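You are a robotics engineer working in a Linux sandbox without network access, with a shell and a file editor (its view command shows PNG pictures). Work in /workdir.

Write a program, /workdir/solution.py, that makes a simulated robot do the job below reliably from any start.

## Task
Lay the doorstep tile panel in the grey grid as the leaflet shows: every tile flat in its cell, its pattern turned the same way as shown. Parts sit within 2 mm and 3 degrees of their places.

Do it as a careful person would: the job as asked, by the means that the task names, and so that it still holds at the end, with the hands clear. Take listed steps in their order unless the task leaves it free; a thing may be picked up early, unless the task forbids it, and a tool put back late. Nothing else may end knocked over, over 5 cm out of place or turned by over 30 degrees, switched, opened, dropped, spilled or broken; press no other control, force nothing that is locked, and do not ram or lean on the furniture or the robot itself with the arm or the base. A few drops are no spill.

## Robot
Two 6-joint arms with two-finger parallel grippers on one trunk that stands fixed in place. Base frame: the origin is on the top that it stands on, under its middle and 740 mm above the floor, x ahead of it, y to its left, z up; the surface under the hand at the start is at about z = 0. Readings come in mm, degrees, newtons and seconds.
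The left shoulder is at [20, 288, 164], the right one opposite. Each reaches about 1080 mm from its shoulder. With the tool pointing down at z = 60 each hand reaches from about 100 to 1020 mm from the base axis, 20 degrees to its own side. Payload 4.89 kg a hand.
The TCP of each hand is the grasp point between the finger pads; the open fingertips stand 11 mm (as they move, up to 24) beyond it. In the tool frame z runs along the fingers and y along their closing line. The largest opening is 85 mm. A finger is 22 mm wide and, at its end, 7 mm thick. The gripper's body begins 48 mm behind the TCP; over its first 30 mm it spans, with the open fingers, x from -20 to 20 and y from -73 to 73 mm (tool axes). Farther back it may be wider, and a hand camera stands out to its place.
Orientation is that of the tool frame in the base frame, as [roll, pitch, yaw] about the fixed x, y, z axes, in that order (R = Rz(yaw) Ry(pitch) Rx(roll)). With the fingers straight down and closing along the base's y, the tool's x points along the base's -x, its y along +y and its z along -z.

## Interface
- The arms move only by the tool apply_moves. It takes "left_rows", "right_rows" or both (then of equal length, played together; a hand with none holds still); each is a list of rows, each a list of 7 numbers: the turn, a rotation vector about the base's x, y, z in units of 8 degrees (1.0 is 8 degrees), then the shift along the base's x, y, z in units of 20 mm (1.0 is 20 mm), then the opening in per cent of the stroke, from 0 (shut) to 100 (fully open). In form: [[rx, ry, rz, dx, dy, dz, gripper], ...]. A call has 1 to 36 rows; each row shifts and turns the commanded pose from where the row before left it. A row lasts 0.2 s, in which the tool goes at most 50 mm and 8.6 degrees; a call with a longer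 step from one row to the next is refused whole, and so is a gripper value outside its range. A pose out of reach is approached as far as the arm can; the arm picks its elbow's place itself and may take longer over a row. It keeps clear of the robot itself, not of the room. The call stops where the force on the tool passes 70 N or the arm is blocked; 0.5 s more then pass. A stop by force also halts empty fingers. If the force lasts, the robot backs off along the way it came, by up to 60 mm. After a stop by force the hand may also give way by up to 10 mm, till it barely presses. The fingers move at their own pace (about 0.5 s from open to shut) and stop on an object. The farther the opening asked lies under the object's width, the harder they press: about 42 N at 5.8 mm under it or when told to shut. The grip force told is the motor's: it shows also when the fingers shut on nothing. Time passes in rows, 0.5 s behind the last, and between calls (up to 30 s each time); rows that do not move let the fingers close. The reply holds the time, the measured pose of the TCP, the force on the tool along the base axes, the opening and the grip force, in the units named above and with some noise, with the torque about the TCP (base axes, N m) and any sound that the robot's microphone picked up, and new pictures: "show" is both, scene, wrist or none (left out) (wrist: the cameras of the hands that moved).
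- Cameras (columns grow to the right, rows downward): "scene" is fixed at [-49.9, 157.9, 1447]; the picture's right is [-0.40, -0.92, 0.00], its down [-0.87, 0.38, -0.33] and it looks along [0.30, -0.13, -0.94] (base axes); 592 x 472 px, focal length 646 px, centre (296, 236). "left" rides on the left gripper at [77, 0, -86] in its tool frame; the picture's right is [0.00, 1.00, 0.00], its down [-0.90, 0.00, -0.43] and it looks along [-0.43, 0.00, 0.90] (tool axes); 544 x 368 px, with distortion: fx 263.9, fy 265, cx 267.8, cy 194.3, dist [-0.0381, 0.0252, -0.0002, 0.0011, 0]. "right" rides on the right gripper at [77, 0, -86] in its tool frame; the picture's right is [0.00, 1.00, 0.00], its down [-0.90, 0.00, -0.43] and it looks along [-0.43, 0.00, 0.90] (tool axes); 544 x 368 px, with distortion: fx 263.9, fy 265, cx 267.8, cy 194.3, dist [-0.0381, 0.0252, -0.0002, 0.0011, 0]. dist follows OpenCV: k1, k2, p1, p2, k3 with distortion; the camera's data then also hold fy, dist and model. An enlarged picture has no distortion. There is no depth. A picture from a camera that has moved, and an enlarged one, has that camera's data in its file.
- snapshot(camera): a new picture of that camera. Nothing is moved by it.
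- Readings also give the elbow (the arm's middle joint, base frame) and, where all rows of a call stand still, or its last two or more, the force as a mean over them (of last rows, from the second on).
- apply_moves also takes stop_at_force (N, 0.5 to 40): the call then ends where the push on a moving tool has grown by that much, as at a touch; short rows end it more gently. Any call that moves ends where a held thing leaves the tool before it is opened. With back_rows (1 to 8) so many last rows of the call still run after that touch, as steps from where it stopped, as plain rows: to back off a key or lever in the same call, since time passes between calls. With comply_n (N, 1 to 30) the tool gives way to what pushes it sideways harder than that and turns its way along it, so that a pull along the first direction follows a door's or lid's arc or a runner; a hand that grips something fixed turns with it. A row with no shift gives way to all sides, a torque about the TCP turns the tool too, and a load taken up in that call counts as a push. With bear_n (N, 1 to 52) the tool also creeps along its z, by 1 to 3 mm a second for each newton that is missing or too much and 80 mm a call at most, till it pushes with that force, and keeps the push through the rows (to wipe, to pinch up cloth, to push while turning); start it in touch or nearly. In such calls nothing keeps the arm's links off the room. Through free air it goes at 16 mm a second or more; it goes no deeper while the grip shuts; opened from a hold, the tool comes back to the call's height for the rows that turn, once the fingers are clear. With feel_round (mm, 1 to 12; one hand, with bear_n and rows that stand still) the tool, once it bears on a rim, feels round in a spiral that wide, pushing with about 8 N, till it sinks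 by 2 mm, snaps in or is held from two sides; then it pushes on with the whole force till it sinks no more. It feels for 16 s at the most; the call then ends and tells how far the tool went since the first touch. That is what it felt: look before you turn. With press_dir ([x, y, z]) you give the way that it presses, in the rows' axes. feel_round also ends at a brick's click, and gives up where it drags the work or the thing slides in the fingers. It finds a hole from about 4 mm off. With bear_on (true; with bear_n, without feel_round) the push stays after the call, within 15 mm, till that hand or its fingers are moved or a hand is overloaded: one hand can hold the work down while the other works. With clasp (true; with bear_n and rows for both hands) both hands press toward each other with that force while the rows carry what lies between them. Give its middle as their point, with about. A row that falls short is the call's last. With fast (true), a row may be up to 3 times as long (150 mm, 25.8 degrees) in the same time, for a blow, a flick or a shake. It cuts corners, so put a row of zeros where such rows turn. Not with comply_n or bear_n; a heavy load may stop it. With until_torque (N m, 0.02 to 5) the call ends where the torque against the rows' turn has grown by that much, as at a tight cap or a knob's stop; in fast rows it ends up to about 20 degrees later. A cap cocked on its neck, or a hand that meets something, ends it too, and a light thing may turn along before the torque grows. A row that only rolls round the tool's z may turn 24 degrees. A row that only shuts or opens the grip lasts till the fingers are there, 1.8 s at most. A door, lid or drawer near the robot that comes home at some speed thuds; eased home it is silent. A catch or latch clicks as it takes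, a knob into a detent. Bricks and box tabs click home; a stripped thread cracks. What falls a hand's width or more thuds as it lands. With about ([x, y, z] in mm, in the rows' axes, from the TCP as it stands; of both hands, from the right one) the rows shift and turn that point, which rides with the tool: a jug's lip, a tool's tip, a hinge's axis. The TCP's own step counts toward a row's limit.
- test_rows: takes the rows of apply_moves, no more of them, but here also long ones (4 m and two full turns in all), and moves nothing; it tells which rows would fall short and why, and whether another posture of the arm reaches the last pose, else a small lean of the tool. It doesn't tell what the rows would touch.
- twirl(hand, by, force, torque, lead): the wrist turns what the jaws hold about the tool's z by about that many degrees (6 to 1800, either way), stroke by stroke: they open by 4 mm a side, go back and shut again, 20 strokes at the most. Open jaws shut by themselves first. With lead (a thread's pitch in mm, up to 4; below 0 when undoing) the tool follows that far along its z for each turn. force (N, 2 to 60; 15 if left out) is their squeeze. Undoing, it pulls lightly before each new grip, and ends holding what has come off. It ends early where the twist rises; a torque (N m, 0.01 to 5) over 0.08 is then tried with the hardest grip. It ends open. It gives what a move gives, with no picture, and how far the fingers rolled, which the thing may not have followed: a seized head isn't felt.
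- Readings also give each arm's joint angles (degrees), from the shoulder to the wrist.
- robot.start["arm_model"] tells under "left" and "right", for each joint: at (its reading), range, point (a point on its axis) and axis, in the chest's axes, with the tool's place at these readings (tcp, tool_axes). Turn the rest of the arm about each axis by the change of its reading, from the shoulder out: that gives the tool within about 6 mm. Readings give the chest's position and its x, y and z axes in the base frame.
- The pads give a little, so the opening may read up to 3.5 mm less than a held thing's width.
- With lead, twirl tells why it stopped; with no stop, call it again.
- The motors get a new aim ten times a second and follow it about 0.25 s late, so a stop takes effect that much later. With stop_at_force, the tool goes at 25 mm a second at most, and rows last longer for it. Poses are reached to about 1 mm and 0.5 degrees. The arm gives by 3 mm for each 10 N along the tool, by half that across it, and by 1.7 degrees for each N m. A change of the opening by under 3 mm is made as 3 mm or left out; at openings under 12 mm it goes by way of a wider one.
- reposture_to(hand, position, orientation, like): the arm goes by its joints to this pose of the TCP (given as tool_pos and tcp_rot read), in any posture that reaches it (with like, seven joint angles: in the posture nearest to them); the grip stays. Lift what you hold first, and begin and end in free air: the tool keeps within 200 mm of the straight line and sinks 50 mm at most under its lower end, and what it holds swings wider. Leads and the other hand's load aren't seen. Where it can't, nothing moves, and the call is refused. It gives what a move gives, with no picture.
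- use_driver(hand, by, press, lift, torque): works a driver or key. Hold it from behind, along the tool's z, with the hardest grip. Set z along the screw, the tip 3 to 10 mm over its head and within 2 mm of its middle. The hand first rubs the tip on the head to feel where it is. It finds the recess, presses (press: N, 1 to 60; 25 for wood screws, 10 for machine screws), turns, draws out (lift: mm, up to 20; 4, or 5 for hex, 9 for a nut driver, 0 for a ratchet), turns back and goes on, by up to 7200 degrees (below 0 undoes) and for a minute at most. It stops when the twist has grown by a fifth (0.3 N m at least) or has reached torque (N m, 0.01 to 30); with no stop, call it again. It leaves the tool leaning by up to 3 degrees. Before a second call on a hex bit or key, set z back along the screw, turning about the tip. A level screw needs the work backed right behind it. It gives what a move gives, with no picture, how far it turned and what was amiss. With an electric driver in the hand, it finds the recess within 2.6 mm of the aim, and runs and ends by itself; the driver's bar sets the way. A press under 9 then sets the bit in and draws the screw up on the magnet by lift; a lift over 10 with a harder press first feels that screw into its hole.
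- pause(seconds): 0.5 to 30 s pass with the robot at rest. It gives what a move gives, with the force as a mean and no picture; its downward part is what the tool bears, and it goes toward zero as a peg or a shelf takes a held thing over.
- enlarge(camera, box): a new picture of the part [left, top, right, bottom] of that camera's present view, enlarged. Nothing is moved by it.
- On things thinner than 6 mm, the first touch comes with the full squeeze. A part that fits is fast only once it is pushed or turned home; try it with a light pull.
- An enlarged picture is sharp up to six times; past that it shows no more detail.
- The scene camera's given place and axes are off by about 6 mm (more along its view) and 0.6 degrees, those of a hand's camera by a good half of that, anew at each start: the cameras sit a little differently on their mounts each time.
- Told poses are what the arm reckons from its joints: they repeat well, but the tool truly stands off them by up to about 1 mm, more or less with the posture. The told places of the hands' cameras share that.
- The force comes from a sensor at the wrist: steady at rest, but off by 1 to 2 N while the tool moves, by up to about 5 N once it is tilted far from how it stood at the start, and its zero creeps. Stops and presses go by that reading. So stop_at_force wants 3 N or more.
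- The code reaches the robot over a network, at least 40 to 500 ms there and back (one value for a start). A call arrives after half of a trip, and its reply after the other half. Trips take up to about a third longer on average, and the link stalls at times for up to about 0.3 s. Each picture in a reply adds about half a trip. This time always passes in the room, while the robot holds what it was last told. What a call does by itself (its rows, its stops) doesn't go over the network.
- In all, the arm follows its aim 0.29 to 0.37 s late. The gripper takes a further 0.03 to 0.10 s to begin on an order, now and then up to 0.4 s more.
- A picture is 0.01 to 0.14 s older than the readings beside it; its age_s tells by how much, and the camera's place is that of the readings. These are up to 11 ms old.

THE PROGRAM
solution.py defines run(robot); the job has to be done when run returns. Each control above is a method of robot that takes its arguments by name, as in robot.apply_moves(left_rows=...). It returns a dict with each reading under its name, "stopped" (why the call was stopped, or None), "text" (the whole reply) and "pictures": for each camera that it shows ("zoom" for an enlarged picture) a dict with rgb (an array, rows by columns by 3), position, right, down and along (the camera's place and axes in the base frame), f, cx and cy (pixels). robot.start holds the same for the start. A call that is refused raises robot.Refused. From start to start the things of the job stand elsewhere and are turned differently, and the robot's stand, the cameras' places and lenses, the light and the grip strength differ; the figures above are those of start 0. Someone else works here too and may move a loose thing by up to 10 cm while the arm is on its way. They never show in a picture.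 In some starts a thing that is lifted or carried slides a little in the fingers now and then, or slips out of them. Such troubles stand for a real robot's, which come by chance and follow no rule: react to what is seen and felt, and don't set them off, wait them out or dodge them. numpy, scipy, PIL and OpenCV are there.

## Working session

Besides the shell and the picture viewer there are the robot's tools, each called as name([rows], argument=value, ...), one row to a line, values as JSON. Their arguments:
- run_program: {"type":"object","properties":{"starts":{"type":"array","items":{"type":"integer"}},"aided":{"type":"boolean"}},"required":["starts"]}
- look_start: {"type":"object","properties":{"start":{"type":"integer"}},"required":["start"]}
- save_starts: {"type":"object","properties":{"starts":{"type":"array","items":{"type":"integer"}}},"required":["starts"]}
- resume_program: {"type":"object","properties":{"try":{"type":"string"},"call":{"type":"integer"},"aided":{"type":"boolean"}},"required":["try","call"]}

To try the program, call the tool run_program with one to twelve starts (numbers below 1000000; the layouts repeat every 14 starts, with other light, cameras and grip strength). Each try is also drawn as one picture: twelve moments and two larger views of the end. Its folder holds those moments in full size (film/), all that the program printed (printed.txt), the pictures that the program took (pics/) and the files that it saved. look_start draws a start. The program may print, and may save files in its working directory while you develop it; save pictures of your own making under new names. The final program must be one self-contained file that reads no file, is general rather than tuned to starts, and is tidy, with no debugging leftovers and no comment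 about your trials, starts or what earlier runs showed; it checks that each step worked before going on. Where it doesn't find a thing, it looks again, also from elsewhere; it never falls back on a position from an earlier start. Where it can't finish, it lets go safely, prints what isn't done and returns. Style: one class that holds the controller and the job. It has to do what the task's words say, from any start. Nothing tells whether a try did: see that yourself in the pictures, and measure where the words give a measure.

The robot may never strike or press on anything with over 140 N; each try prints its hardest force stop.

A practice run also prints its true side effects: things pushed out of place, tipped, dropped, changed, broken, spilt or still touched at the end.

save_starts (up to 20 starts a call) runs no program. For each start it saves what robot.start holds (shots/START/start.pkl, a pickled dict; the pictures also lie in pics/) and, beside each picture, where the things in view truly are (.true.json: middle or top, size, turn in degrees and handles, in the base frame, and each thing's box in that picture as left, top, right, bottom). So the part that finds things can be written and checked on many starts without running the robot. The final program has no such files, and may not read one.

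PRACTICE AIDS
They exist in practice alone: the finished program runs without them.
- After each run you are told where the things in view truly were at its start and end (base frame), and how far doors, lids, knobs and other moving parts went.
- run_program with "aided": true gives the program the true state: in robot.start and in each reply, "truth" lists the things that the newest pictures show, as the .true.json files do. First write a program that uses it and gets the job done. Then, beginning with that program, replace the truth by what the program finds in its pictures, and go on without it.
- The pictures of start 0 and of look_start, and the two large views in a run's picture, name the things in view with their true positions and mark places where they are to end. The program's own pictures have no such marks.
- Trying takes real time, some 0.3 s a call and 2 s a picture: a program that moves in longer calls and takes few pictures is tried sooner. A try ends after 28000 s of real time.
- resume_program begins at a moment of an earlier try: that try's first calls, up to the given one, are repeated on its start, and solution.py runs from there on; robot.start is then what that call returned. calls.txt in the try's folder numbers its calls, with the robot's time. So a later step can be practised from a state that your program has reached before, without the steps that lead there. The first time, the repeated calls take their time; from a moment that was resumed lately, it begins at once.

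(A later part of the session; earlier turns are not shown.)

```bash
cd /workdir/dev && cat c_robot.py d_see.py
```

```text
class TileLayer:
    """Drives both arms and lays the panel."""

    def __init__(self, robot):
        self.robot, self.reading = robot, robot.start
        model, chest = robot.start["arm_model"], np.array(robot.start["chest position"])
        axes = np.array(robot.start["chest axes"])
        self.base = {hand: chest + model[hand]["point"][0] @ axes for hand in SIDE}
        self.joint_range = {hand: np.delete(model[hand]["range"], 2, 0) for hand in SIDE}
        self.lens = {hand: camera_view(robot.start["pictures"][hand]) for hand in SIDE}
        self.nominal_mount = {hand: np.linalg.inv(self.tool(hand)) @ self.lens[hand].told for hand in SIDE}
        self.mount_error = {hand: np.eye(4) for hand in SIDE}
        self.opening = {hand: STROKE for hand in SIDE}
        self.held = {hand: None for hand in SIDE}
        self.wood, self.grid = {}, {}  # as each hand's camera sees them
        self.leaflet = self.site = self.last_seen = None
        self.loose, self.laid = [], []
        self.random = np.random.default_rng(0)

    # ---------------------------------------------------------- arm model
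    def tool(self, hand):
        roll, pitch, yaw = self.reading[hand + "_tcp_rot"]
        return pose(*self.reading[hand + "_tool_pos"], yaw, pitch, roll)

    def width(self, hand):
        return min(self.reading[hand + "_grip_width"], STROKE)

    def posture(self, hand, poses, opening=STROKE):
        """Joint angles and wrapping balls of an arm (elbow up) for each tool pose."""
        side, base = SIDE[hand], self.base[hand]
        poses = np.asarray(poses).reshape(-1, 4, 4)
        up = np.array([0.0, 0.0, 1.0])
        along = poses[:, :3, 2]
        centre = poses[:, :3, 3] - WRIST_TO_TCP * along - base
        radius = np.hypot(centre[:, 0], centre[:, 1])
        swing = np.arctan2(centre[:, 1], centre[:, 0]) + side * np.arcsin(
            np.minimum(WRIST_OFFSET / radius, 1))
        ahead = np.stack([np.cos(swing), np.sin(swing), 0 * swing], -1)
        inward = -side * np.cross(up, ahead)
        link = -side * np.cross(along, inward)
        link /= np.linalg.norm(link, axis=-1, keepdims=True)
        wrist = centre - WRIST_LINK * link
        out, high = (wrist * ahead).sum(-1), wrist[:, 2]
        bend = (out ** 2 + high ** 2 - UPPER_ARM ** 2 - FOREARM ** 2) / (2 * UPPER_ARM * FOREARM)
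        elbow = np.arccos(np.clip(bend, -1, 1))
        shoulder = np.arctan2(out, high) - np.arctan2(
            FOREARM * np.sin(elbow), UPPER_ARM + FOREARM * np.cos(elbow))
        joints = np.degrees(np.stack([
            -side * swing, shoulder, elbow,
            shoulder + elbow + np.arctan2(link[:, 2], (link * ahead).sum(-1)),
            np.arccos(np.clip((along * inward).sum(-1), -1, 1)),
            -side * np.arctan2((link * poses[:, :3, 1]).sum(-1), -(link * poses[:, :3, 0]).sum(-1)),
        ], -1))
        low, top = self.joint_range[hand].T
        valid = ((joints > low + 3) & (joints < top - 3)).all(-1)
        valid &= (radius > WRIST_OFFSET + 15) & (joints[:, 2] > 14) & (abs(joints[:, 4] - 90) < 70)

        def chain(start, end, count, size):
            points = np.stack([start + t * (end - start) for t in np.linspace(0, 1, count)], 1)
            return np.concatenate([base + points, np.full((len(poses), count, 1), size)], -1)

        knee = UPPER_ARM * (np.sin(shoulder)[:, None] * ahead + np.cos(shoulder)[:, None] * up)
        wrist_root = wrist - (WRIST_OFFSET - FOREARM_OFFSET) * inward
        arm = SimpleNamespace(
            joints=joints, valid=valid,
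            shoulder=chain(40 * inward, 158 * inward, 4, 61),
            upper=chain(UPPER_ARM_OFFSET * inward, UPPER_ARM_OFFSET * inward + knee, 11, 52),
            elbow=chain(knee + 20 * inward, knee + 147 * inward, 4, 58),
            forearm=chain(knee + FOREARM_OFFSET * inward, wrist_root - 20 * inward, 10, 43),
            wrist=np.concatenate([chain(wrist_root, wrist - 35 * inward, 3, 42),
                                  chain(wrist - 10 * link, wrist + 62 * link, 3, 42)], 1),
            hand=carried(poses, hand_balls(opening)))
        arm.links = np.concatenate([arm.shoulder, arm.upper, arm.elbow, arm.forearm, arm.wrist], 1)
        return arm

    def pedestal(self, hand):
        x, y, _ = self.base[hand]
        rings = [(5, 76), (50, 68), (100, 62), (140, 62), (180, 61)]
        return np.array([(x, y, z, radius) for z, radius in rings])

    def arm_balls(self, hand, tool):
        arm = self.posture(hand, tool)
        return np.concatenate([self.pedestal(hand), arm.links[0], arm.hand[0]])

    def boxes(self):
        """The post's bar, and the leaflet with its stand (or wherever they might be)."""
        bar = pose(*POST_BAR_CENTRE), POST_BAR_HALF
        if self.leaflet is None:
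            return [bar, (pose(600, 0, 140), (200, 500, 140))]
        middle = self.leaflet @ pose(LEAFLET_LENGTH / 2, 0, -85)
        return [bar, (middle, (LEAFLET_LENGTH / 2 + 3, LEAFLET_WIDTH / 2, 85))]

    def clearance(self, hand, poses, opening, other_tool=None):
        """For each pose, the room to spare beyond the safety margins (below 0: unsafe)."""
        arm = self.posture(hand, poses, opening)
        end = np.concatenate([arm.wrist, arm.hand], 1)
        moving = np.concatenate([arm.links, arm.hand], 1)
        other = OTHER[hand]
        other_arm = self.arm_balls(other, self.tool(other) if other_tool is None else other_tool)
        gaps = [ball_gaps(end, self.pedestal(hand)) - 42, ball_gaps(end, arm.shoulder) - 26,
                ball_gaps(end, arm.upper) - 42, ball_gaps(arm.hand, arm.forearm) - 24,
                ball_gaps(moving, other_arm) - 42, (end[..., 2] - end[..., 3])[:, 10:].min(1) - 14]
        if self.held[hand] is not None:
            load = carried(np.asarray(poses).reshape(-1, 4, 4), self.held[hand].balls)
            gaps.append(ball_gaps(load, self.pedestal(hand)))
            moving = np.concatenate([moving, load], 1)
        gaps += [ball_gaps(moving, POST_BALLS) - 8, ball_gaps(arm.links, POST_BALLS) - 30]
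        gaps += [box_gaps(moving, box, half) - 8 for box, half in self.boxes()]
        if self.leaflet is not None:
            gaps.append(self.leaflet[0, 3] + 210 - (moving[..., 0] + moving[..., 3]).max(1))
        return np.where(arm.valid, np.min(gaps, 0), -np.inf)

    # ------------------------------------------------------------- motion
    def rows(self, hand, poses):
        grip, rows = 100 * self.opening[hand] / STROKE, []
        for last, target in zip([self.tool(hand), *poses], poses):
            shift = target[:3, 3] - last[:3, 3]
            rows.append([*turn_between(last, target) / ROW_TURN, *shift / ROW_SHIFT, grip])
        return np.array(rows).tolist()

    def play(self, hand, poses, rest=2, **options):
        """Runs through the poses and rests for some rows; tells whether nothing stopped it."""
        rows = self.rows(hand, [*poses] + [poses[-1]] * rest)
        for first in range(0, len(rows), MAX_ROWS):
            options[hand + "_rows"] = rows[first:first + MAX_ROWS]
            self.reading = self.robot.apply_moves(**options)
            if self.reading["stopped"]:
                return False
        return True

    def slide(self, hand, goal, step=25.0, **options):
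        return self.play(hand, straight(self.tool(hand), goal, step), **options)

    def set_opening(self, hand, opening):
        self.opening[hand] = float(np.clip(opening, 0, STROKE))
        self.play(hand, [self.tool(hand)])

    def unwound(self, hand, tool):
        """The tool's coordinates, with the yaw counted as the wrist is wound."""
        values = coordinates(tool @ FINGERS_DOWN)
        joints = self.posture(hand, tool).joints[0]
        wound = SIDE[hand] * (joints[5] - joints[0])
        values[3] = wound + wrap(values[3] - wound)
        return values

    def detours(self, hand, start, goal):
        """Ways from start to goal as lists of coordinates, the plainest first."""
        side = SIDE[hand]
        hubs = [(330, 120), (330, 330), (220, 150), (400, 500)]
        for lift in (0, 60, 150, HIGH):
            height = min(max(start[2], goal[2]) + lift, max(start[2], goal[2], HIGH))
            ends = [np.r_[stop[:2], height, stop[3:]] for stop in (start, goal)]
            for chosen in [[]] + [[hub] for hub in hubs] + list(itertools.permutations(hubs, 2)):
                yaws = np.linspace(start[3], goal[3], len(chosen) + 2)[1:]
                vias = [np.array([x, side * y, height, yaw, 0, 0]) for (x, y), yaw in zip(chosen, yaws)]
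                yield [start, *vias, goal]
                yield [start, ends[0], *vias, ends[1], goal]
        spread = np.array([120, 120, 0, 50, 15, 0])
        for _ in range(300):
            vias = [end + spread * self.random.normal(size=6) for end in (start, goal)]
            for via in vias:
                via[2] += self.random.uniform(0, 200)
            yield [start, *vias, goal]

    def route(self, hand, goal):
        """Poses that lead safely to the goal, or None."""
        opening = max(self.opening[hand], self.width(hand))
        allowed = min(0, self.clearance(hand, self.tool(hand), opening)[0] - 1)
        if self.clearance(hand, goal, opening)[0] < allowed:
            return None
        step, refusals = 45 if self.held[hand] is None else 30, 0
        for stops in self.detours(hand, self.unwound(hand, self.tool(hand)), self.unwound(hand, goal)):
            path = []
            for start, end in zip(stops, stops[1:]):
                change = end - start
                turn = np.hypot(abs(change[3]) + abs(change[5]), change[4])
                count = max(np.linalg.norm(change[:3]) / step, turn / ROW_TURN)
                path += list(np.linspace(start, end, int(np.ceil(count)) + 1)[1:])
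            poses = np.array([tool_pose(*values) for values in path] or [goal])
            winding = np.diff(self.posture(hand, [self.tool(hand), *poses]).joints[:, 5])
            if abs(winding).max() < 90 and self.clearance(hand, poses, opening).min() >= allowed:
                if self.in_reach(hand, poses):
                    return poses
                refusals += 1
                if refusals == 4:
                    break
        return None

    def in_reach(self, hand, poses):
        """Whether the robot's own guard lets the tool through these poses."""
        poses = poses[::-1][::len(poses) // MAX_ROWS + 1][::-1]
        try:
            reply = self.robot.test_rows(**{hand + "_rows": self.rows(hand, poses)})
        except self.robot.Refused:
            return False
        return "fall short" not in reply["text"]

    def go(self, hand, goal):
        """Moves along a safe route; tells whether the tool arrived."""
        poses = self.route(hand, goal)
        if poses is None:
            return False
        self.play(hand, poses)
        return close(self.tool(hand), goal, 4, 2)

    def parking(self, hand):
        side = SIDE[hand]
        return tool_pose(*self.base[hand][:2] + (380, side * 190), HIGH, side * 45)

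    def parked(self, hand):
        return close(self.tool(hand), self.parking(hand), 10, 5)

    def by_turn(self, hand, tools):
        """The tool poses in the order of how little the wrist has to turn."""
        here = self.unwound(hand, self.tool(hand))[3]
        return sorted(tools, key=lambda tool: abs(self.unwound(hand, tool)[3] - here))

    def park(self, hand):
        return self.parked(hand) or self.go(hand, self.parking(hand))

    def rise(self, hand):
        tool = self.tool(hand)
        self.slide(hand, raised(tool, max(HIGH - tool[2, 3], 0)))

    # ------------------------------------------------------------ cameras
    def furnish(self, view, hand, tool):
        """Tells a view where its camera stands and what may be in its way."""
        width, other = self.width(hand), OTHER[hand]
        arm = self.posture(hand, tool, width)
        view.hand, view.tool, view.camera = hand, tool, view.told @ self.mount_error[hand]
        view.blockers = np.concatenate([arm.links[0], arm.hand[0, 4:11], self.pedestal(hand), POST_BALLS,
                                        self.arm_balls(other, self.tool(other))])
        fingers = [(tool @ pose(0, side * (width / 2 + 7), finger_reach(width) - 25), (12.5, 8, 26))
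                   for side in (1, -1)]
        boxes = fingers + self.boxes()[:2 if self.leaflet is not None else 1]
        view.solids = [(box, box_faces(half)) for box, half in boxes]
        view.tiles = [tile_at(tile.kind, raised(tile.pose, -1.5)) for tile in self.laid]
        return view

    def look(self, hand, box=None):
        if box is None:
            reply = self.robot.snapshot(camera=hand)
        else:
            reply = self.robot.enlarge(camera=hand, box=[float(side) for side in box])
        return self.furnish(camera_view(*reply["pictures"].values()), hand, self.tool(hand))

    def aimed(self, hand, target, reach, yaw, lean):
        """The tool pose that shows the target above the fingers, from that far."""
        tool = tool_pose(0, 0, 0, yaw, lean)
        tool[:3, 3] = target - place(tool @ self.nominal_mount[hand], (0, -0.12 * reach, reach))
        return tool

    def look_closely(self, hand, kind, frame, margin):
        """An enlarged picture of the place where a tile should be."""
        view = self.imagined(hand, self.tool(hand))
        corners = np.r_[SHAPES[kind].corners, SHAPES[kind].corners - (0, 0, THICKNESS)]
        pixels = project(view.camera, view, place(frame, corners))
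        size = np.array(view.image.shape[1::-1])
        border = margin * view.focal[0] / distance(view.camera, frame)
        half = ((np.ptp(pixels, axis=0) / 2 + border) / size).max() * size
        if half[0] > 0.4 * size[0]:
            return self.look(hand)
        middle = np.clip((pixels.min(0) + pixels.max(0)) / 2, half, size - half)
        return self.look(hand, [*np.floor(middle - half).clip(0), *np.floor(middle + half)])

    def imagined(self, hand, tool):
        """The view that the camera would have with the tool at that pose."""
        view = SimpleNamespace(**{**vars(self.lens[hand]), "told": tool @ self.nominal_mount[hand]})
        return self.furnish(view, hand, tool)

    def peer(self, hand, target, reach, radius, chance=0.0):
        """Moves the camera to where it sees most around the target; tells whether it could."""
        spots = np.r_[disc(*target[:2], radius)[::2], disc(*target[:2], radius / 2)[::2]]
        spots = np.c_[spots, np.full(len(spots), target[2])]
        here, options = self.unwound(hand, self.tool(hand)), []
        self.park(OTHER[hand])
        for yaw, lean in itertools.product(range(0, 360, 30), (-10, 5, 20)):
            tool = self.aimed(hand, np.asarray(target, float), reach, yaw, lean)
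            if self.clearance(hand, tool, self.opening[hand])[0] > 0:
                share = visible(self.imagined(hand, tool), spots).mean()
                effort = abs(self.unwound(hand, tool)[3] - here[3]) / 4000 + abs(lean - 15) / 1000
                options.append((share - effort + chance * self.random.random(), tool))
        options.sort(key=lambda option: -option[0])
        return any(self.go(hand, tool) for _, tool in options[:6])

    # ------------------------------------------------------------ finding
    def evidence(self, view):
        if view.hand not in self.wood:
            table = level_points(WORK_AREA, 0, 10)
            self.wood[view.hand] = np.median(sample(view, tints(view.image), table)[visible(view, table)], 0)
        return colour_evidence(view.image, self.wood[view.hand])

    def off_grid(self, points):
        """How far points lie outside the grid and its lugs."""
        points = place(np.linalg.inv(self.site), points)
        return -np.maximum(signed_depth(GRID.faces, points), signed_depth(GRID_LUGS, points))

    def relief(self, points, margin, without=None):
        """The height of the highest thing that lies within a margin of each point."""
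        heights = RIB_TOP * (self.off_grid(points) < margin)
        for tile in self.loose + self.laid:
            if tile is not without:
                heights = np.maximum(heights, tile.pose[2, 3] * (depth_in(tile, points) > -margin))
        return heights

    def scan(self, view, kinds, height, area=WORK_AREA, pixel=2.0):
        """Sightings, the best first, of these kinds of things with tops about at that height."""
        points = level_points(area, height, pixel)
        eye = view.camera[:3, 3]
        seen = np.linalg.norm(points[..., :2] - eye[:2], axis=-1) < 1.5 * (eye[2] - height)
        seen &= ((points[..., :2] >= WORK_AREA[0]) & (points[..., :2] <= WORK_AREA[1])).all(-1)
        seen[seen] = visible(SimpleNamespace(**{**vars(view), "tiles": []}), points[seen])
        if not seen.any():
            return []
        maps = {colour: sample(view, image, points) * seen for colour, image in self.evidence(view).items()}
        if self.site is not None:
            # On the grid, black glaze shows only as a patch that is darker than its surroundings.
            patch = cv2.getStructuringElement(cv2.MORPH_ELLIPSE, (int(18 / pixel) * 2 + 1,) * 2)
            darker = ramp(cv2.morphologyEx(maps["light"], cv2.MORPH_BLACKHAT, patch), 0.12, 0.3)
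            on_grid = self.off_grid(points) < 4
            maps["black"] = np.where(on_grid, darker * maps["grey"], maps["black"])
            maps["ground"] = np.where(on_grid, seen, maps["ground"])
        matches = [(score, tile_at(kind, pose(*points[row, column], yaw)))
                   for kind in kinds for score, row, column, yaw in best_matches(kind, maps, pixel)]
        return [sighting for _, sighting in sorted(matches, key=lambda match: -match[0])]

    def best_fit(self, view, kind, guesses, spread):
        """The best fit of a tile's edges from these guesses."""
        if kind == "triangle":  # its dark walls can make it look shifted or turned
            back = guesses[0][:3, 3] - view.camera[:3, 3]
            shifts = np.eye(4), pose(*back[:2] / back[2] * -4)
            turns = [pose(0, -4.3) @ pose(yaw=yaw) @ pose(0, 4.3) for yaw in (0, 135, -135)]
            guesses = [shift @ guess @ turn for turn in turns for shift in shifts for guess in guesses]
        fits = []
        for guess in guesses:
            fits.append(fit_shape([view], SHAPES[kind], guess, spread, (5, 3.5, 2.5, 1.5, 1), feet=True))
            if fits[-1].support > 0.92 and fits[-1].shown > 0.5:
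                break
        return max(fits, key=lambda fit: fit.support * (fit.shown > 0.5))

    def triangulate(self, view, kind, guesses):
        """The pose of a tile that lies anyhow, from this view and one from a little aside; or None."""
        first = self.best_fit(view, kind, guesses, ANYHOW)
        across = view.tool[:2, 1] * 50
        if first.support < 0.7 or first.shown < 0.5 \
                or not any(self.go(view.hand, pose(*side * across, 5) @ view.tool) for side in (1, -1)):
            return None
        other = self.look_closely(view.hand, kind, first.pose, 30)
        second = self.best_fit(other, kind, [first.pose, *guesses], ANYHOW)
        second = nearest_turn(second.pose, first.pose, SHAPES[kind].period)
        fit = fit_shape([view, other], SHAPES[kind], first.pose, ANYHOW, (2, 2, 1.5, 1),
                        feet=True, hints=[first.pose, second])
        return fit.pose if fit.support > 0.75 else None

    def examine(self, hand, guess):
        """Measures the tile that should lie there and notes it; gives None if none is seen."""
        kind, shape, frame = guess.kind, SHAPES[guess.kind], None
        self.loose = [tile for tile in self.loose if tile is not guess]
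        view = self.look_closely(hand, kind, guess.pose, 25)
        sightings = self.scan(view, [kind], guess.pose[2, 3], around(guess.pose, shape.radius + 45), 1.5)
        starts = [tile.pose for tile in sightings if distance(tile.pose, guess.pose) < shape.radius + 10]
        starts = starts[:2] + [guess.pose]
        if on_table(guess):
            fit = self.best_fit(view, kind, starts, ON_TABLE)
            if fit.support > 0.8 and fit.shown > 0.5:
                frame = fit.pose
        if frame is None and self.last_seen is not None:
            frame = self.triangulate(view, kind, starts)
        if frame is None:
            return None
        tile = tile_at(kind, nearest_turn(frame, guess.pose, shape.period))
        if on_table(tile):
            eye = view.camera[:3, 3]
            spot = eye + (frame[:3, 3] - eye) * (eye[2] - THICKNESS) / (eye[2] - frame[2, 3])
            tile.pose = pose(*spot, coordinates(tile.pose)[3])
        impossible = on_table(tile) and self.off_grid(place(tile.pose, shape.points)).min() < -4
        if impossible or any(alike(tile, other, 5, 5) for other in self.laid):
            return None
        self.loose = [other for other in self.loose if not collide(tile, other)] + [tile]
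        return tile

    def survey(self, hand, spot, reach, kinds, chance=0.0):
        """Looks around a spot and examines each new thing that looks like one of these tiles."""
        if not self.peer(hand, (*spot[:2], 0), reach, 0.44 * reach, chance):
            return
        view = self.look(hand)
        sightings = self.scan(view, kinds, THICKNESS)
        if self.last_seen is not None:  # a tile may have come to lie on something
            sightings += self.scan(view, kinds, 2 * THICKNESS - 2)
        for sighting in sightings:
            known = any(alike(sighting, tile, 15, 20) for tile in self.loose + self.laid)
            if not known and self.missing(sighting.kind) > -2:
                self.examine(hand, sighting)

    def missing(self, kind):
        """How many tiles of a kind are neither laid nor known to lie somewhere."""
        return sum(other == kind for other, _ in PANEL) - sum(tile.kind == kind for tile in self.loose + self.laid)

    def search(self, kinds):
        """Looks for missing tiles, first where one was last seen, then everywhere."""
        spots = [] if self.last_seen is None else [(self.last_seen, 260), (self.last_seen, 340)] * 2
        spots += [((x, side * y), 450) for x, y in SURVEY_SPOTS for side in (1, -1)]
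        for number, (spot, reach) in enumerate(spots):
            kinds = [kind for kind in kinds if self.missing(kind) > 0]
            if not kinds:
                break
            hands = sorted(self.grid, key=lambda hand: -SIDE[hand] * spot[1])
            self.survey(hands[-1 if reach == 340 and abs(spot[1]) < 330 else 0], spot, reach, kinds, 0.25 * (number > 0))

    def find_leaflet(self, view):
        """Locates the leaflet's lower edge by its white margin against the wood around it."""
        across, up = LEAFLET_WIDTH / 2 - 4, np.linspace(10, 200, 12)
        margin = np.r_[[(4, y, 0) for y in np.linspace(-across, across, 24)],
                       [(x, side * across, 0) for x in up for side in (1, -1)]]
        outward = np.r_[[(-1, 0, 0)] * 24, [(0, side, 0) for _ in up for side in (1, -1)]]
        lean = pose(pitch=LEAFLET_LEAN - 90)
        marks = place(lean, [margin, margin + 12 * outward])
        white = cv2.GaussianBlur(self.evidence(view)["white"], (0, 0), 1)

        def best_of(xs, ys, yaws):
            shifts, found = np.array(list(itertools.product(xs, ys, [0]))), []
            for yaw in yaws:
                inside, outside = shifts[:, None] + place(pose(yaw=yaw), marks)[:, None]
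                score = (sample(view, white, inside) - sample(view, white, outside, 1.0)).clip(0).mean(1)
                found.append((score.max(), *shifts[score.argmax(), :2], yaw))
            return max(found)

        _, x, y, yaw = best_of(np.arange(380, 720, 5), np.arange(-300, 300, 7), np.arange(-16, 17, 2))
        score, x, y, yaw = best_of(x + np.arange(-8, 9), y + np.arange(-12, 13), yaw + np.arange(-2, 2.1, 0.5))
        if score > 0.6:
            self.leaflet = pose(x, y, 0, yaw) @ lean
        return score > 0.6

    def find_grid(self, hand, spot):
        if self.peer(hand, (*spot, 0), 450, 200):
            for sighting in self.scan(self.look(hand), ["grid"], RIB_TOP - 3, pixel=4.0)[:1]:
                self.site = raised(sighting.pose, 3)
        return self.site is not None

    def calibrate(self, hand, reach):
        """Measures the grid, and how the camera sits on the hand, from several sides."""
        views, hints = [], []
        self.park(OTHER[hand])
        for yaw, lean in ((0, 0), (90, 10), (0, 30), (-90, 10), (45, -10), (-45, -10), (135, 20)):
            tool = self.aimed(hand, self.site[:3, 3], reach, SIDE[hand] * yaw, lean)
            if len(views) < 4 and self.go(hand, tool):
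                view = self.look(hand)
                for sighting in self.scan(view, ["grid"], RIB_TOP - 3, around(self.site, 200), 3.0)[:1]:
                    views.append(view)
                    hints.append(raised(nearest_turn(sighting.pose, self.site, 180), 3))
        if len(views) < 3:
            return False
        rough = fit_shape(views, GRID, self.site, (20, 20, 2, 3, 0.1, 0.1), (4, 4, 2.5, 1.5),
                          mount_spread=MOUNT_SPREAD, hints=hints)
        crest = self.feel_frame(hand, rough.pose) if rough.support > 0.6 else None
        if crest is None:
            return False
        fine = fit_shape(views, GRID, raised(rough.pose, crest - rough.pose[2, 3]),
                         (2, 2, 0.01, 1, 0.05, 0.05), (2, 1.2, 1), mount_spread=MOUNT_SPREAD)
        if fine.support > 0.6:
            self.site = self.grid[hand] = fine.pose
            self.mount_error[hand] = rough.mount @ fine.mount
        return fine.support > 0.6

    def feel_frame(self, hand, grid):
        """The height of the grid's frame, felt with the fingertips on one of its long bars."""
        for side, yaw in itertools.product((1, -1), (90, -90)):
            touch = grid @ tool_pose(0, side * 83, finger_reach(STROKE), yaw)
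            if self.clearance(hand, touch, STROKE)[0] > 0 and self.go(hand, raised(touch, 25)):
                height = self.touch_down(hand, touch)
                self.slide(hand, raised(self.tool(hand), 40))
                if height is not None and abs(height - grid[2, 3]) < 4:
                    return height
        return None

    def sight_grid(self, hand):
        """The grid as seen from here, which is free of the errors of arm and camera mount."""
        view, held = self.look(hand), self.held[hand]
        if held is not None:
            view.tiles.append(tile_at(held.kind, view.tool @ held.in_hand))
        fit = fit_shape([view], GRID, self.grid[hand], GRID_NEARBY, (3, 2, 1.2, 1))
        return fit.pose if fit.support > 0.6 else self.grid[hand]
```

```bash
cd /workdir/dev && cat e_job.py
```

```text
    # ----------------------------------------------------------- planning
    def grasp_pose(self, tile, grip, lean):
        """The tool pose whose open fingertips straddle a tile down to its underside."""
        opening = SHAPES[tile.kind].width + FINGER_ROOM
        tool = tool_pose(0, 0, 0, grip, lean) @ pose(np.sign(lean) * 6, 0, 5 - finger_reach(opening))
        return tile.pose @ raised(tool, -THICKNESS - fingertip_height(tool, opening))

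    def hindrance(self, tile, tool):
        """How far above that pose the things around a tile would stop the open fingers."""
        opening = SHAPES[tile.kind].width + FINGER_ROOM
        sides = np.outer((1, -1), opening / 2 + np.array([0, 9])).ravel()
        heights = finger_reach(opening) - np.arange(0, 30, 6)
        points = place(tool, list(itertools.product((-11, 0, 11), sides, heights)))
        return max((self.relief(points, 1.5, tile) - points[:, 2]).max(), 0)

    def safe(self, hand, tools, opening):
        """Which of these poses are safe once the other hand is parked."""
        return self.clearance(hand, tools, opening, self.parking(OTHER[hand])) > 0

    def can_grasp(self, hand, tile, tool):
        stops = [tool, raised(tool, 25), tool @ pose(z=-LOOK_BACK)]
        return (self.safe(hand, stops, SHAPES[tile.kind].width + FINGER_ROOM).all()
                and self.hindrance(tile, tool) < (2.5 if on_table(tile) else THICKNESS - 3))

    def seat_poses(self, hand, kind, cell, in_hand):
        """The safe tool poses that put a tile, held in that way, into a cell."""
        seats = same_looks(self.grid[hand] @ cell, SHAPES[kind].period)
        tools = np.array(seats) @ np.linalg.inv(in_hand)
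        return list(tools[self.safe(hand, tools, SHAPES[kind].width + FINGER_ROOM)])

    def plan_grasp(self, tile, cell, hand, grip, lean):
        """One way to grasp a tile, or None. A direct one serves to lay it, the others to move it."""
        tool = self.grasp_pose(tile, grip, lean)
        if not self.can_grasp(hand, tile, tool):
            return None
        seats = []
        if lean == 0 and on_table(tile):
            seats = self.seat_poses(hand, tile.kind, cell, np.linalg.inv(tool) @ tile.pose)[:1]
        stops = [self.unwound(hand, stop) for stop in [self.tool(hand), tool, *seats]]
        ways = np.abs(np.diff(stops, axis=0)).sum(0)
        effort = ways[:2].sum() + 2 * ways[3] + 400 * LEANS.index(lean) + 200 * self.hindrance(tile, tool)
        effort += (0 if seats else 2000) + (0 if self.parked(OTHER[hand]) else 500)
        return SimpleNamespace(hand=hand, way=(hand, grip, lean), tool=tool, direct=bool(seats), effort=effort)

    def plan_grasps(self, tile, cell, leans=LEANS):
        ways = itertools.product(self.grid, SHAPES[tile.kind].grips, leans)
        return filter(None, (self.plan_grasp(tile, cell, *way) for way in ways))

    def press_pose(self, point, yaw, lean=0):
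        """The tool pose that sets the lowest part of the shut fingertips on a point."""
        return tool_pose(*point, yaw, lean) @ pose(np.sign(lean) * FINGER_WIDTH / 2, 0, -finger_reach(0))

    def free_shifts(self, tile):
        """The shifts along which a tile can slide to open table, the shortest first."""
        rim, shifts = place(tile.pose, SHAPES[tile.kind].points), []
        stands = np.array([self.base[hand][:2] for hand in SIDE] + [(0, 0)])

        def room(points):
            return np.linalg.norm(points[:, None, :2] - stands, axis=-1).min()

        for heading in range(0, 360, 15):
            for length in range(8, 200, 8):
                shift = pose(yaw=heading)[:3, 0] * length
                if self.relief(rim + shift, 1, tile).any() or room(rim + shift) < min(room(rim), 90):
                    break
                if length % 24 == 0 and not self.relief(rim + shift, 5, tile).any():
                    shifts.append(shift)
        return sorted(shifts, key=np.linalg.norm)

    def plan_drags(self, tile, cell):
        """Ways (hand, tool pose on the tile, shift) to drag a tile to where it can be grasped."""
        middle = place(tile.pose, SHAPES[tile.kind].corners.mean(0))
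        presses = []
        for lean, yaw, hand in itertools.product(LEANS, range(0, 360, 15), self.grid):
            press = self.press_pose(middle, yaw, lean)
            if self.safe(hand, [press, raised(press, 15), press @ pose(z=-LOOK_BACK)], 30).all():
                presses.append((hand, press))
        others = self.loose
        for shift in self.free_shifts(tile) if presses else []:
            self.loose = [other for other in others if other is not tile]
            useful = all(any(self.plan_grasps(tile_at(tile.kind, pose(*part * shift) @ tile.pose), cell))
                         for part in (1, 0.7))
            self.loose = others
            for hand, press in presses if useful else []:
                if self.safe(hand, straight(press, pose(*shift) @ press, 15), 30).all():
                    yield hand, press, shift

    # ----------------------------------------------------------- handling
    def touch_down(self, hand, goal, beyond=4.0):
        """Lowers the tool, at the end slowly, till it touches; gives the fingertips' height."""
        slow = raised(goal, 4)
        poses = [*straight(self.tool(hand), slow, 5), *straight(slow, raised(goal, -beyond), 1)]
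        if self.play(hand, poses, stop_at_force=TOUCH_FORCE):
            return None
        return fingertip_height(self.tool(hand), self.width(hand))

    def settle(self, hand, goal, good):
        """The arm lands a little differently each time: bobs up and down till it lands well."""
        for attempt in range(25):
            tool = self.tool(hand)
            turned_well, placed_well = good(tool, 1 + attempt / 12)
            if turned_well and placed_well:
                return
            aim, lifted = tool.copy(), raised(tool, 2)
            aim[:3, 3] += 0.7 * (goal - tool)[:3, 3]
            if not turned_well:
                aim[:3, :3] = goal[:3, :3]
                lifted = lifted @ pose(yaw=0.7 * (-1) ** attempt, pitch=0.5)
            if not self.play(hand, [lifted, *straight(raised(aim, 2), aim, 0.7)]):
                return

    def withdraw(self, hand):
        """Draws the fingers back to where the camera sees what they have left."""
        tool = raised(self.tool(hand), 20)
        self.play(hand, [*straight(self.tool(hand), tool, 7), *straight(tool, tool @ pose(z=20 - LOOK_BACK), 25)])

    def holding(self, hand):
        held = self.held[hand]
        return held is not None and abs(self.width(hand) - SHAPES[held.kind].width + 1) < 3.5

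    def let_go(self, hand):
        """Opens the fingers and draws them back; gives the tile's pose as it was left."""
        held, self.held[hand] = self.held[hand], None
        left = self.tool(hand) @ held.in_hand
        self.last_seen = left[:3, 3]
        self.set_opening(hand, SHAPES[held.kind].width + 8)
        self.withdraw(hand)
        return left

    def put_down(self, hand):
        """Lowers the held tile onto whatever is under it and lets it go."""
        if self.holding(hand):
            height = (self.tool(hand) @ self.held[hand].in_hand)[2, 3] - THICKNESS
            self.touch_down(hand, raised(self.tool(hand), -height))
        return self.let_go(hand)

    def approach(self, hand, tile, tool):
        """Brings the hand near a tile and measures that anew; gives None if either fails."""
        self.park(OTHER[hand])
        if not self.go(hand, tool @ pose(z=-LOOK_BACK)):
            return None
        found = self.examine(hand, tile)
        if found is None:
            self.last_seen = tile.pose[:3, 3]
        return found

    def pick(self, tile, cell, plan):
        """Takes a tile up; gives the plan as it was carried out, or None if the hand is empty."""
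        hand, shape, expected = plan.hand, SHAPES[tile.kind], plan.tool
        self.opening[hand] = shape.width + FINGER_ROOM
        tile = self.approach(hand, tile, plan.tool)
        plan = tile and self.plan_grasp(tile, cell, *plan.way)
        if not plan or not close(plan.tool, expected, 20, 20):
            return None
        self.slide(hand, raised(plan.tool, 25), rest=0)
        touched = self.touch_down(hand, plan.tool, 4 if on_table(tile) else 0) is not None
        short = self.tool(hand)[2, 3] - plan.tool[2, 3]
        if (not touched or abs(short) > 4) if on_table(tile) else short > THICKNESS - 2:
            self.withdraw(hand)
            return None
        frame = raised(tile.pose, short) if on_table(tile) else tile.pose
        growth = fingertip_height(plan.tool, self.width(hand)) - fingertip_height(plan.tool, shape.width)
        tool = raised(plan.tool, short + growth + (THICKNESS - SHALLOW_GRIP if plan.direct else 1.2))
        self.slide(hand, tool)
        self.settle(hand, tool, lambda now, slack: (True, abs(now[2, 3] - tool[2, 3]) < 0.3 * slack))
        self.set_opening(hand, shape.width - SQUEEZE)
        in_hand = np.linalg.inv(self.tool(hand)) @ frame
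        balls = np.c_[place(in_hand, spine(tile.kind, 7)), np.full(7, 0.7 * shape.width)]
        self.held[hand] = SimpleNamespace(kind=tile.kind, in_hand=in_hand, balls=balls)
        self.loose = [other for other in self.loose if other is not tile]
        if self.holding(hand):
            lowest = place(frame, shape.corners)[:, 2].min() - THICKNESS
            self.slide(hand, raised(self.tool(hand), max(CARRY_HEIGHT - lowest, 20)), 7)
        if not self.holding(hand):
            self.let_go(hand)
            return None
        return plan

    def stage(self, hand, cell):
        """Sets the held tile down on open table, where it can be taken up for laying."""
        held = self.held[hand]
        now = self.tool(hand) @ held.in_hand
        level = pose(z=THICKNESS, yaw=coordinates(now)[3])
        spots = level_points([(130, -500), (470, 500)], 0, 20).reshape(-1, 3)
        options = [(np.linalg.norm(spot - now[:3, 3]) + abs(turn), pose(*spot, turn) @ level)
                   for spot in spots[self.relief(spots, 30) == 0] for turn in (0, 45, -45, 90, -90)]
        refusals = 0
        for _, frame in sorted(options, key=lambda option: option[0]):
            tile, tool = tile_at(held.kind, frame), frame @ np.linalg.inv(held.in_hand)
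            if (self.relief(place(frame, SHAPES[held.kind].points), 22).any()
                    or not self.safe(hand, [tool, raised(tool, 25), tool @ pose(z=-LOOK_BACK)], STROKE).all()
                    or not any(plan.direct for plan in self.plan_grasps(tile, cell, [0]))):
                continue
            if self.go(hand, raised(tool, CARRY_HEIGHT)) and self.holding(hand):
                self.put_down(hand)
                self.loose.append(tile)
                return
            refusals += 1
            if refusals == 5 or not self.holding(hand):
                break
        self.put_down(hand)

    def rub(self, hand, press, shifts):
        """Slides the shut fingertips, pressed on a tile, through the shifts; gives their last height."""
        opening, self.opening[hand], height = self.opening[hand], 0.0, None
        if self.go(hand, raised(press, 15)):
            self.set_opening(hand, 0)
            if self.touch_down(hand, press) is not None:
                start = self.tool(hand)
                self.play(hand, [start] * 5 + [pose(*shift) @ start for shift in shifts],
                          bear_n=RUB_FORCE, press_dir=[0, 0, -1])
                height = fingertip_height(self.tool(hand), 0)
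            self.withdraw(hand)
        self.set_opening(hand, opening)
        return height

    def drag(self, tile, cell):
        """Drags a tile that the fingers can't get around to where they can."""
        for hand, press, shift in itertools.islice(self.plan_drags(tile, cell), 4):
            self.opening[hand] = 30.0
            found = self.approach(hand, tile, press)
            if found and distance(found.pose, tile.pose) < 6:
                steps = np.linspace(0, 1, int(np.linalg.norm(shift) / 7) + 2)
                self.rub(hand, press, np.outer(steps, shift))
                self.loose = [other for other in self.loose if other is not found]
                self.last_seen = found.pose[:3, 3] + shift
                self.examine(hand, tile_at(tile.kind, pose(*shift) @ found.pose))
            if not any(other is tile for other in self.loose):
                return

    # ------------------------------------------------------------- laying
    def measure_held(self, hand):
        """Measures how the tile sits in the fingers; tells whether it could."""
        held = self.held[hand]
        expected = self.tool(hand) @ held.in_hand
        view = self.look_closely(hand, held.kind, expected, 8)
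        fit = fit_shape([view], SHAPES[held.kind], expected, IN_HAND, (3, 2, 1.2, 1), feet=True)
        if fit.support > 0.75:
            held.in_hand = np.linalg.inv(view.tool) @ fit.pose
        return fit.support > 0.75

    def insert(self, hand, cell):
        """Lowers the held tile into the mouth of its cell; tells whether it got there."""
        held = self.held[hand]
        over, mouth = CARRY_HEIGHT - RIB_TOP + RIB_HEIGHT, RIB_HEIGHT + 2.5
        tools = self.by_turn(hand, self.seat_poses(hand, held.kind, cell, held.in_hand))
        if not any(self.holding(hand) and self.go(hand, raised(tool, over)) for tool in tools):
            return False
        for height in (over, mouth):
            if not self.holding(hand):
                return False
            seat = self.sight_grid(hand) @ cell
            clear = self.measure_held(hand)
            seat = nearest_turn(seat, self.tool(hand) @ held.in_hand, SHAPES[held.kind].period)
            tool = seat @ np.linalg.inv(held.in_hand)
            clear = clear and self.safe(hand, tool, self.opening[hand])[0]
            if clear and height == over:
                clear = (self.slide(hand, raised(tool, over - 5))
                         and self.slide(hand, raised(tool, mouth), 2, stop_at_force=TOUCH_FORCE))
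            if not clear:
                self.slide(hand, raised(self.tool(hand), over - mouth), 7)
                return False

        def good(now, slack):
            shifts = corner_shifts(held.kind, now @ held.in_hand, seat)
            mean = shifts.mean(0)
            return np.abs(shifts - mean).max() < 0.25 * slack, np.hypot(*mean[:2]) < 0.3 * slack

        self.settle(hand, raised(tool, mouth), good)
        if self.holding(hand):
            depth = self.tool(hand)[2, 3] - tool[2, 3] + 1
            self.slide(hand, raised(self.tool(hand), -depth), 0.5, stop_at_force=TOUCH_FORCE)
        return True

    def bed_in(self, hand, kind, cell, grid=None):
        """Checks that a tile lies flat in its cell, and rubs it in while it rests on a rib."""
        shape, felt_flat = SHAPES[kind], False
        for attempt in range(4):
            seat = (self.sight_grid(hand) if grid is None or attempt else grid) @ cell
            view = self.look_closely(hand, kind, seat, 12)
            view.tiles = []
            flat = fit_shape([view], shape, seat, IN_SEAT, (2, 1.2, 1))
            if flat.support > (0.6 if felt_flat else 0.8) and aside(kind, flat.pose, seat) < (2 if felt_flat else 1.3):
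                return True
            if attempt == 3:
                break
            frame = self.triangulate(view, kind, [raised(seat, 3)])
            frame = raised(seat, 3) if frame is None else nearest_turn(frame, seat, shape.period)
            if aside(kind, frame, seat) > 12:
                break
            # Rub at the middle or, if the tile is askew, at the end that is farther off.
            points = spine(kind, 3) + shape.corners.mean(0) / 2
            misses = (place(seat, points) - place(frame, points)) * (1, 1, 0)
            best = np.linalg.norm(misses, axis=1).argmax() if np.linalg.norm(misses[0] - misses[2]) > 1.5 else 1
            presses = [self.press_pose(place(frame, points[best]), yaw) for yaw in range(0, 360, 45)]
            presses = self.by_turn(hand, np.array(presses)[self.safe(hand, presses, 30)])
            circles = np.c_[np.tile(disc(0, 0, 1.5)[::6], (2, 1)), np.zeros(16)]
            shifts = np.r_[np.outer(np.linspace(0, 1, 6), misses[best]), misses[best] + circles, [misses[best]]]
            height = self.rub(hand, presses[0], shifts) if presses else None
            if height is None:
                break
            felt_flat = abs(height - seat[2, 3]) < 1.5
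        return False

    # ------------------------------------------------------------ the job
    def prepare(self):
        """Finds leaflet, grid and tiles and calibrates the cameras; tells whether work can begin."""
        for hand in SIDE:
            self.rise(hand)
        for hand in SIDE:
            self.park(hand)
        for hand, y, lean in (("left", 0, -5), ("right", -80, 5), ("left", 80, 5), ("right", 0, -5)):
            self.park(OTHER[hand])
            if self.go(hand, self.aimed(hand, np.array([540.0, y, 40]), 480, 0, lean)):
                if self.find_leaflet(self.look(hand)):
                    break
        if not any(self.find_grid(hand, (x, side * y)) for x, y in SURVEY_SPOTS for hand, side in SIDE.items()):
            return False
        for hand, side in SIDE.items():
            if any(self.calibrate(hand, reach) for reach in (240, 280, 220)):
                for x, y in SURVEY_SPOTS:
                    self.survey(hand, (x, side * y), 450, TILES)
        if self.grid:
            self.search(TILES)
        return bool(self.grid)

    def choose(self, kind, cell, tried):
        """The loose tile and the plan that promise most; a plan of None means to drag it."""
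        options = []
        for tile in self.loose:
            if tile.kind == kind:
                for plan in [*self.plan_grasps(tile, cell), None]:
                    way = plan and plan.way
                    failures = sum(way == other and distance(tile.pose, frame) < 20 for other, frame in tried)
                    effort = (plan.effort if plan else 7000) + 2500 * failures - (0 if on_table(tile) else 8000)
                    options.append((effort, tile, plan))
        return min(options, key=lambda option: option[0])[1:] if options else (None, None)

    def lay(self, kind, cell):
        """Gets a tile of that kind into a cell; tells whether it was seen to lie flat there."""
        tried = []
        for _ in range(ATTEMPTS):
            self.search([kind])
            tile, plan = self.choose(kind, cell, tried)
            if tile is None:
                continue
            tried.append((plan and plan.way, tile.pose))
            if plan is None:
                self.drag(tile, cell)
                continue
            plan = self.pick(tile, cell, plan)
            if plan is None:
                continue
            hand, seat = plan.hand, self.grid[plan.hand] @ cell
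            if not (plan.direct and self.insert(hand, cell)) and self.holding(hand):
                self.stage(hand, cell)
            elif distance(self.let_go(hand), seat) < 50 and self.bed_in(hand, kind, cell):
                self.laid.append(tile_at(kind, seat))
                return True
        return False

    def check_panel(self):
        """Looks at every tile once more; gives the kinds of those that don't lie right."""
        faulty = []
        hand = min(self.grid, key=self.parked)
        grid = None
        for kind, cell in PANEL:
            if grid is None or not close(self.tool(hand), viewpoint, 1, 1):
                self.peer(hand, self.site[:3, 3], 270, 130)
                grid, viewpoint = self.sight_grid(hand), self.tool(hand)
            if not self.bed_in(hand, kind, cell, grid):
                faulty.append(kind)
        return faulty

    def work(self):
        """Does the job; gives what is left undone, or None."""
        if not self.prepare():
            return "the grid could not be found and measured, so no tile is laid"
        for number, (kind, cell) in enumerate(PANEL):
            if not self.lay(kind, cell):
                return f"a {kind} tile could not be laid; {number} of {len(PANEL)} tiles are in the grid"
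        faulty = self.check_panel()
        return "not seen to lie flat in its cell: " + ", ".join(faulty) if faulty else None

    def run(self):
        try:
            undone = self.work()
        except self.robot.Refused as refusal:
            undone = f"the robot refused a call ({refusal}) with {len(self.laid)} of {len(PANEL)} tiles laid"
        for hand in SIDE:
            if self.held[hand] is not None:
                self.put_down(hand)
        for hand in SIDE:
            if not self.park(hand):
                self.rise(hand)
        if undone:
            print("Not done:", undone)


def run(robot):
    TileLayer(robot).run()
```

```bash
cd /workdir/dev && cat plan_test.py lib.py tail.py build.sh v.sh ed.py; ls /tmp/*.pkl; ls *.pkl; ls ../runs | tail -20
```

```text
exec(open('/workdir/dev/lib.py').read())
LAY=pickle.load(open('/tmp/layouts.pkl','rb'))
st=pickle.load(open('/workdir/shots/0/start.pkl','rb'))
GRIDS=pickle.load(open('/tmp/grids.pkl','rb'))
def setup(k):
    class R: start=st
    t=TileLayer(R);T=LAY[k]
    L=[x for x in T if x['name']=='leaflet'][0]
    t.leaflet=pose(*L['centre'][:2],0,L['yaw']+90)@pose(-90,0,0,0,-60)
    t.reading=dict(t.reading)
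    for o in SIDE:
        cc=coordinates(t.parking(o));t.reading[o+'_tool_pos']=cc[:3];t.reading[o+'_tcp_rot']=cc[:2:-1]
    t.site=GRIDS[k];t.grid={o:t.site for o in SIDE}
    t.loose=[tile_at(*true_pose(x)) for x in T if x['name'] in NAMES]
    return t
if __name__=='__main__':
  for k in map(int,sys.argv[1:]):
    t=setup(k);out=[]
    for kind,cell in PANEL:
        tile,plan=t.choose(kind,cell,[]);xy=tile.pose[:2,3].round().astype(int).tolist()
        if plan is None:
            t0=time.time();dr=next(t.plan_drags(tile,cell),None)
            out.append(f"{kind[:5]}{xy} DRAG "+(f"{dr[0]} {coordinates(dr[1]@FINGERS_DOWN)[3:5].round()} {dr[2][:2].round()}" if dr else f'NONE shifts={len(t.free_shifts(tile))}')+' %.0fs'%(time.time()-t0))
        elif not plan.direct: out.append(f"{kind[:5]}:{plan.way[2]}")
        t.loose=[o for o in t.loose if o is not tile]
    print(k,' | '.join(out),flush=True)
import pickle,numpy as np,cv2,sys,glob,time,json,importlib.util
np.set_printoptions(precision=2,suppress=True,linewidth=170)
src=''.join(open(f'/workdir/dev/{n}').read() for n in sorted(__import__('os').listdir('/workdir/dev')) if n[1]=='_' and n.endswith('.py'))
exec(compile(src,'main','exec'))
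open('/tmp/main.py','w').write(src)
def survey(s):
    V,T,st=pickle.load(open(glob.glob(f'/workdir/runs/008_start{s}/out.pkl')[0],'rb'))
    for v in V: v.image=v.image.astype(np.float32)
    things={}
    for tr in T+[st['truth']]:
        for x in (tr['things'] if isinstance(tr,dict) else tr or []): things[x['name'],tuple(x['centre'])]=x
    class R: start=st
    t=TileLayer(R);T=list(things.values())
    L=[x for x in T if x['name']=='leaflet'][0]
    t.leaflet=pose(*L['centre'][:2],0,L['yaw']+90)@pose(-90,0,0,0,-60)
    for v in V:
        o=OTHER[v.hand];c=coordinates(t.parking(o));t.reading[o+'_tool_pos']=c[:3];t.reading[o+'_tcp_rot']=c[:2:-1]
        t.furnish(v,v.hand,v.tool)
    return t,V,T
def mosaic(ims,cols,name='/tmp/a.png'):
    h=max(i.shape[0] for i in ims);w=max(i.shape[1] for i in ims)
    out=np.zeros((h*((len(ims)+cols-1)//cols),w*cols,3),np.uint8)
    for k,i in enumerate(ims):
        i=np.nan_to_num(i).clip(0,255)
        if i.ndim==2:i=np.dstack([i]*3)
        out[k//cols*h:k//cols*h+i.shape[0],k%cols*w:k%cols*w+i.shape[1]]=i
    cv2.imwrite(name,out[...,::-1])
NAMES={'flower tile':'flower','black triangle tile':'triangle','red oblong tile':'red oblong','green oblong tile':'green oblong','blue fan tile':'fan','sawtooth border tile':'sawtooth'}
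def true_pose(x):
    k=NAMES[x['name']];F=pose(*x['centre'][:2],x['centre'][2]+6,x['yaw'])
    if k=='triangle':F=F@pose(9,9,0,-45)
    if k=='sawtooth':F=F@pose(yaw=-90)
    return k,F
def draw(v,kind,F,size=300,feet=True,reach=1):
    sh=SHAPES[kind];c=project(v.camera,v,F[:3,3]);r=np.abs(project(v.camera,v,place(F,np.r_[sh.corners,sh.corners-(0,0,12)]))-c).max()*1.15
    k=size/2/r;M=np.array([[k,0,size/2-k*c[0]],[0,k,size/2-k*c[1]]])
    im=cv2.warpAffine(v.image,M,(size,size),flags=cv2.INTER_CUBIC).clip(0,255).astype(np.uint8)
    e=find_edges(v,sh,F,reach,feet)
    if e:
        for p,q,f in zip(project(v.camera,v,place(F,e.marks)),e.pixels,e.found):
            p=tuple((16*(M@[*p,1])).astype(int).tolist());q=tuple((16*(M@[*q,1])).astype(int).tolist())
            cv2.circle(im,p,20,(0,255,0) if f else (255,0,0),-1,cv2.LINE_AA,4)
            if f: cv2.line(im,p,q,(255,0,255),1,cv2.LINE_AA,4)
    return im
def label(im,s): cv2.putText(im,s,(3,12),0,.42,(255,255,0));return im
def load(run):
    V,F,S=pickle.load(open(glob.glob(f'/workdir/runs/{run}*/out.pkl')[0],'rb'))
    return Lazy(V),F,S
class Lazy:
    def __init__(s,V): s.V=V
    def __len__(s): return len(s.V)
    def __getitem__(s,i):
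        v=s.V[i]
        return SimpleNamespace(**{**vars(v),'image':cv2.imdecode(v.image,1).astype(np.float32)})

# ======================= development tail =======================
import pickle as _pk, time as _tm, traceback as _tb
np.set_printoptions(precision=2,suppress=True,linewidth=200)
_LOG=open('log.txt','w');_FITS=[];_T=[None];_depth=[0];_N=[0]
def _say(*a):
    print('%4d %6.1f'%(_N[0],_T[0].reading['time_s']),' '*_depth[0],*a,file=_LOG,flush=True)
def _fmt(x):
    if isinstance(x,np.ndarray) and x.shape==(4,4):
        return str(coordinates(x@FINGERS_DOWN if x[2,2]<0 else x))
    if isinstance(x,SimpleNamespace):
        if hasattr(x,'image'): return 'view'
        return '{'+' '.join(f'{k}={_fmt(v)}' for k,v in vars(x).items() if k not in('balls','mount'))+'}'
    if isinstance(x,(float,np.floating)): return '%.2f'%x
    if isinstance(x,np.ndarray) and x.size>8: return str(x[-1])
    if isinstance(x,(list,tuple)): return '['+', '.join(_fmt(v) for v in x[:4])+']'
    if callable(x): return ''
    return str(x)
def _wrap(name):
    f=getattr(TileLayer,name,None)
    if f is None: return
    def g(self,*a,**k):
        _say(name,*[_fmt(x) for x in a]);_depth[0]+=1;t=_tm.time()
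        try: r=f(self,*a,**k)
        finally: _depth[0]-=1
        h=[x for x in a if isinstance(x,str) and x in SIDE] or [x.hand for x in a if hasattr(x,'hand')]
        _say('=',name,_fmt(r),*([_fmt(self.tool(h[0])),'w',self.width(h[0]),self.reading[h[0]+'_force']] if h else []),'(%.0fs)'%(_tm.time()-t))
        return r
    setattr(TileLayer,name,g)
for _n in 'prepare calibrate find_leaflet find_grid feel_frame survey lay pick examine touch_down settle measure_held insert bed_in rub stage drag let_go put_down check_panel sight_grid'.split(): _wrap(_n)
_go=TileLayer.go
def _go2(self,hand,goal):
    r=_go(self,hand,goal)
    if not r:_say('GO FAILED',hand,_fmt(goal),_fmt(self.tool(hand)),self.reading['stopped'],self.clearance(hand,goal,self.opening[hand]))
    return r
TileLayer.go=_go2
_fit=fit_shape
def fit_shape(views,shape,start,spread,*a,**k):
    r=_fit(views,shape,start,spread,*a,**k);kind=[n for n in SHAPES if SHAPES[n] is shape][0]
    _say('fit',kind,'#%d'%len(_FITS),'sup %.2f shown %.2f'%(r.support,r.shown),_fmt(r.pose),'d',coordinates(np.linalg.inv(start)@r.pose))
    _FITS.append(([v.n for v in views],kind,start,r.pose,r.support,[v.camera for v in views]));return r
_VIEWS=[];_look=TileLayer.look
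def _look2(self,hand,box=None):
    v=_look(self,hand,box);v.n=len(_VIEWS);_VIEWS.append(SimpleNamespace(**{**vars(v),'image':cv2.imencode('.png',v.image.astype(np.uint8))[1],'tiles':v.tiles,'truth':self.robot.last.get('truth')}));_say('look v%d'%v.n);return v
TileLayer.look=_look2
class _W:
    def __init__(s,r): s.r=r;s.start=r.start;s.Refused=r.Refused;s.last={}
    def __getattr__(s,n):
        def g(**k):
            r=getattr(s.r,n)(**k);_N[0]+=1;s.last=r
            if n=='test_rows' and 'fall short' in r['text']:_say('TEST',r['text'][:200])
            if n=='apply_moves' and r['stopped'] and ('stop_at_force' not in k or 'changed by as much' not in r['stopped']):_say('STOP',r['stopped'][:200])
            return r
        return g
def run(robot):
    t=TileLayer(_W(robot));_T[0]=t
    try: _main(t)
    except Exception: _say(_tb.format_exc());raise
    finally:
        _pk.dump((_VIEWS,_FITS,{k:v for k,v in vars(t).items() if k!='robot'}),open('out.pkl','wb'))
def _main(t):
    t.run();_say('TRUTH',[(x['name'][:7],x['centre'],x['yaw']) for x in t.robot.last.get('truth') or []])
cd /workdir/dev; cat a_head.py b_vision.py c_robot.py d_see.py e_job.py > /tmp/main.py
if [ "$1" = final ]; then cp /tmp/main.py ../solution.py; else cat /tmp/main.py tail.py $1 > ../solution.py; fi
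python3 -m py_compile ../solution.py; rm -rf ../__pycache__
# usage: v.sh run from to [grep -v pattern]
awk -v a=$2 -v b=$3 '$1>=a && $1<=b' /workdir/runs/$1*/log.txt | grep -vE "${4:-look v| fit |touch_down (left|right)|settle (left|right)|let_go|sight_grid|measure_held (left|right)}" | sed -E 's/ +/ /g; s/\[ /[/g; s/ \]/]/g; s/\. /.0 /g; s/\([0-9]+s\)//; s/(\.[0-9])[0-9]/\1/g; s/\.0\b//g; s/(kind|pose)=//g; s/ w [0-9.]+ \[[^]]*\]//' | cut -c1-${W:-170}
def sub(f,a,b,n=1):
    s=open(f).read(); assert s.count(a)>=1,(f,a); open(f,'w').write(s.replace(a,b,n))
def between(f,a,b,new):
    s=open(f).read(); i=s.index(a); j=s.index(b,i); open(f,'w').write(s[:i]+new+s[j:])
h,b,c,d,e='a_head.py','b_vision.py','c_robot.py','d_see.py','e_job.py'
/tmp/X.pkl
/tmp/grids.pkl
/tmp/grids0.pkl
/tmp/layouts.pkl
/tmp/rows.pkl
/tmp/tri.pkl
grids.pkl
layouts.pkl
005_start13
006_start13
007_start0
008_start15
008_start16
008_start17
008_start18
008_start19
008_start20
008_start21
008_start22
008_start23
008_start24
008_start25
008_start26
009_start19
010_start14
010_start17
010_start19
010_start23
```

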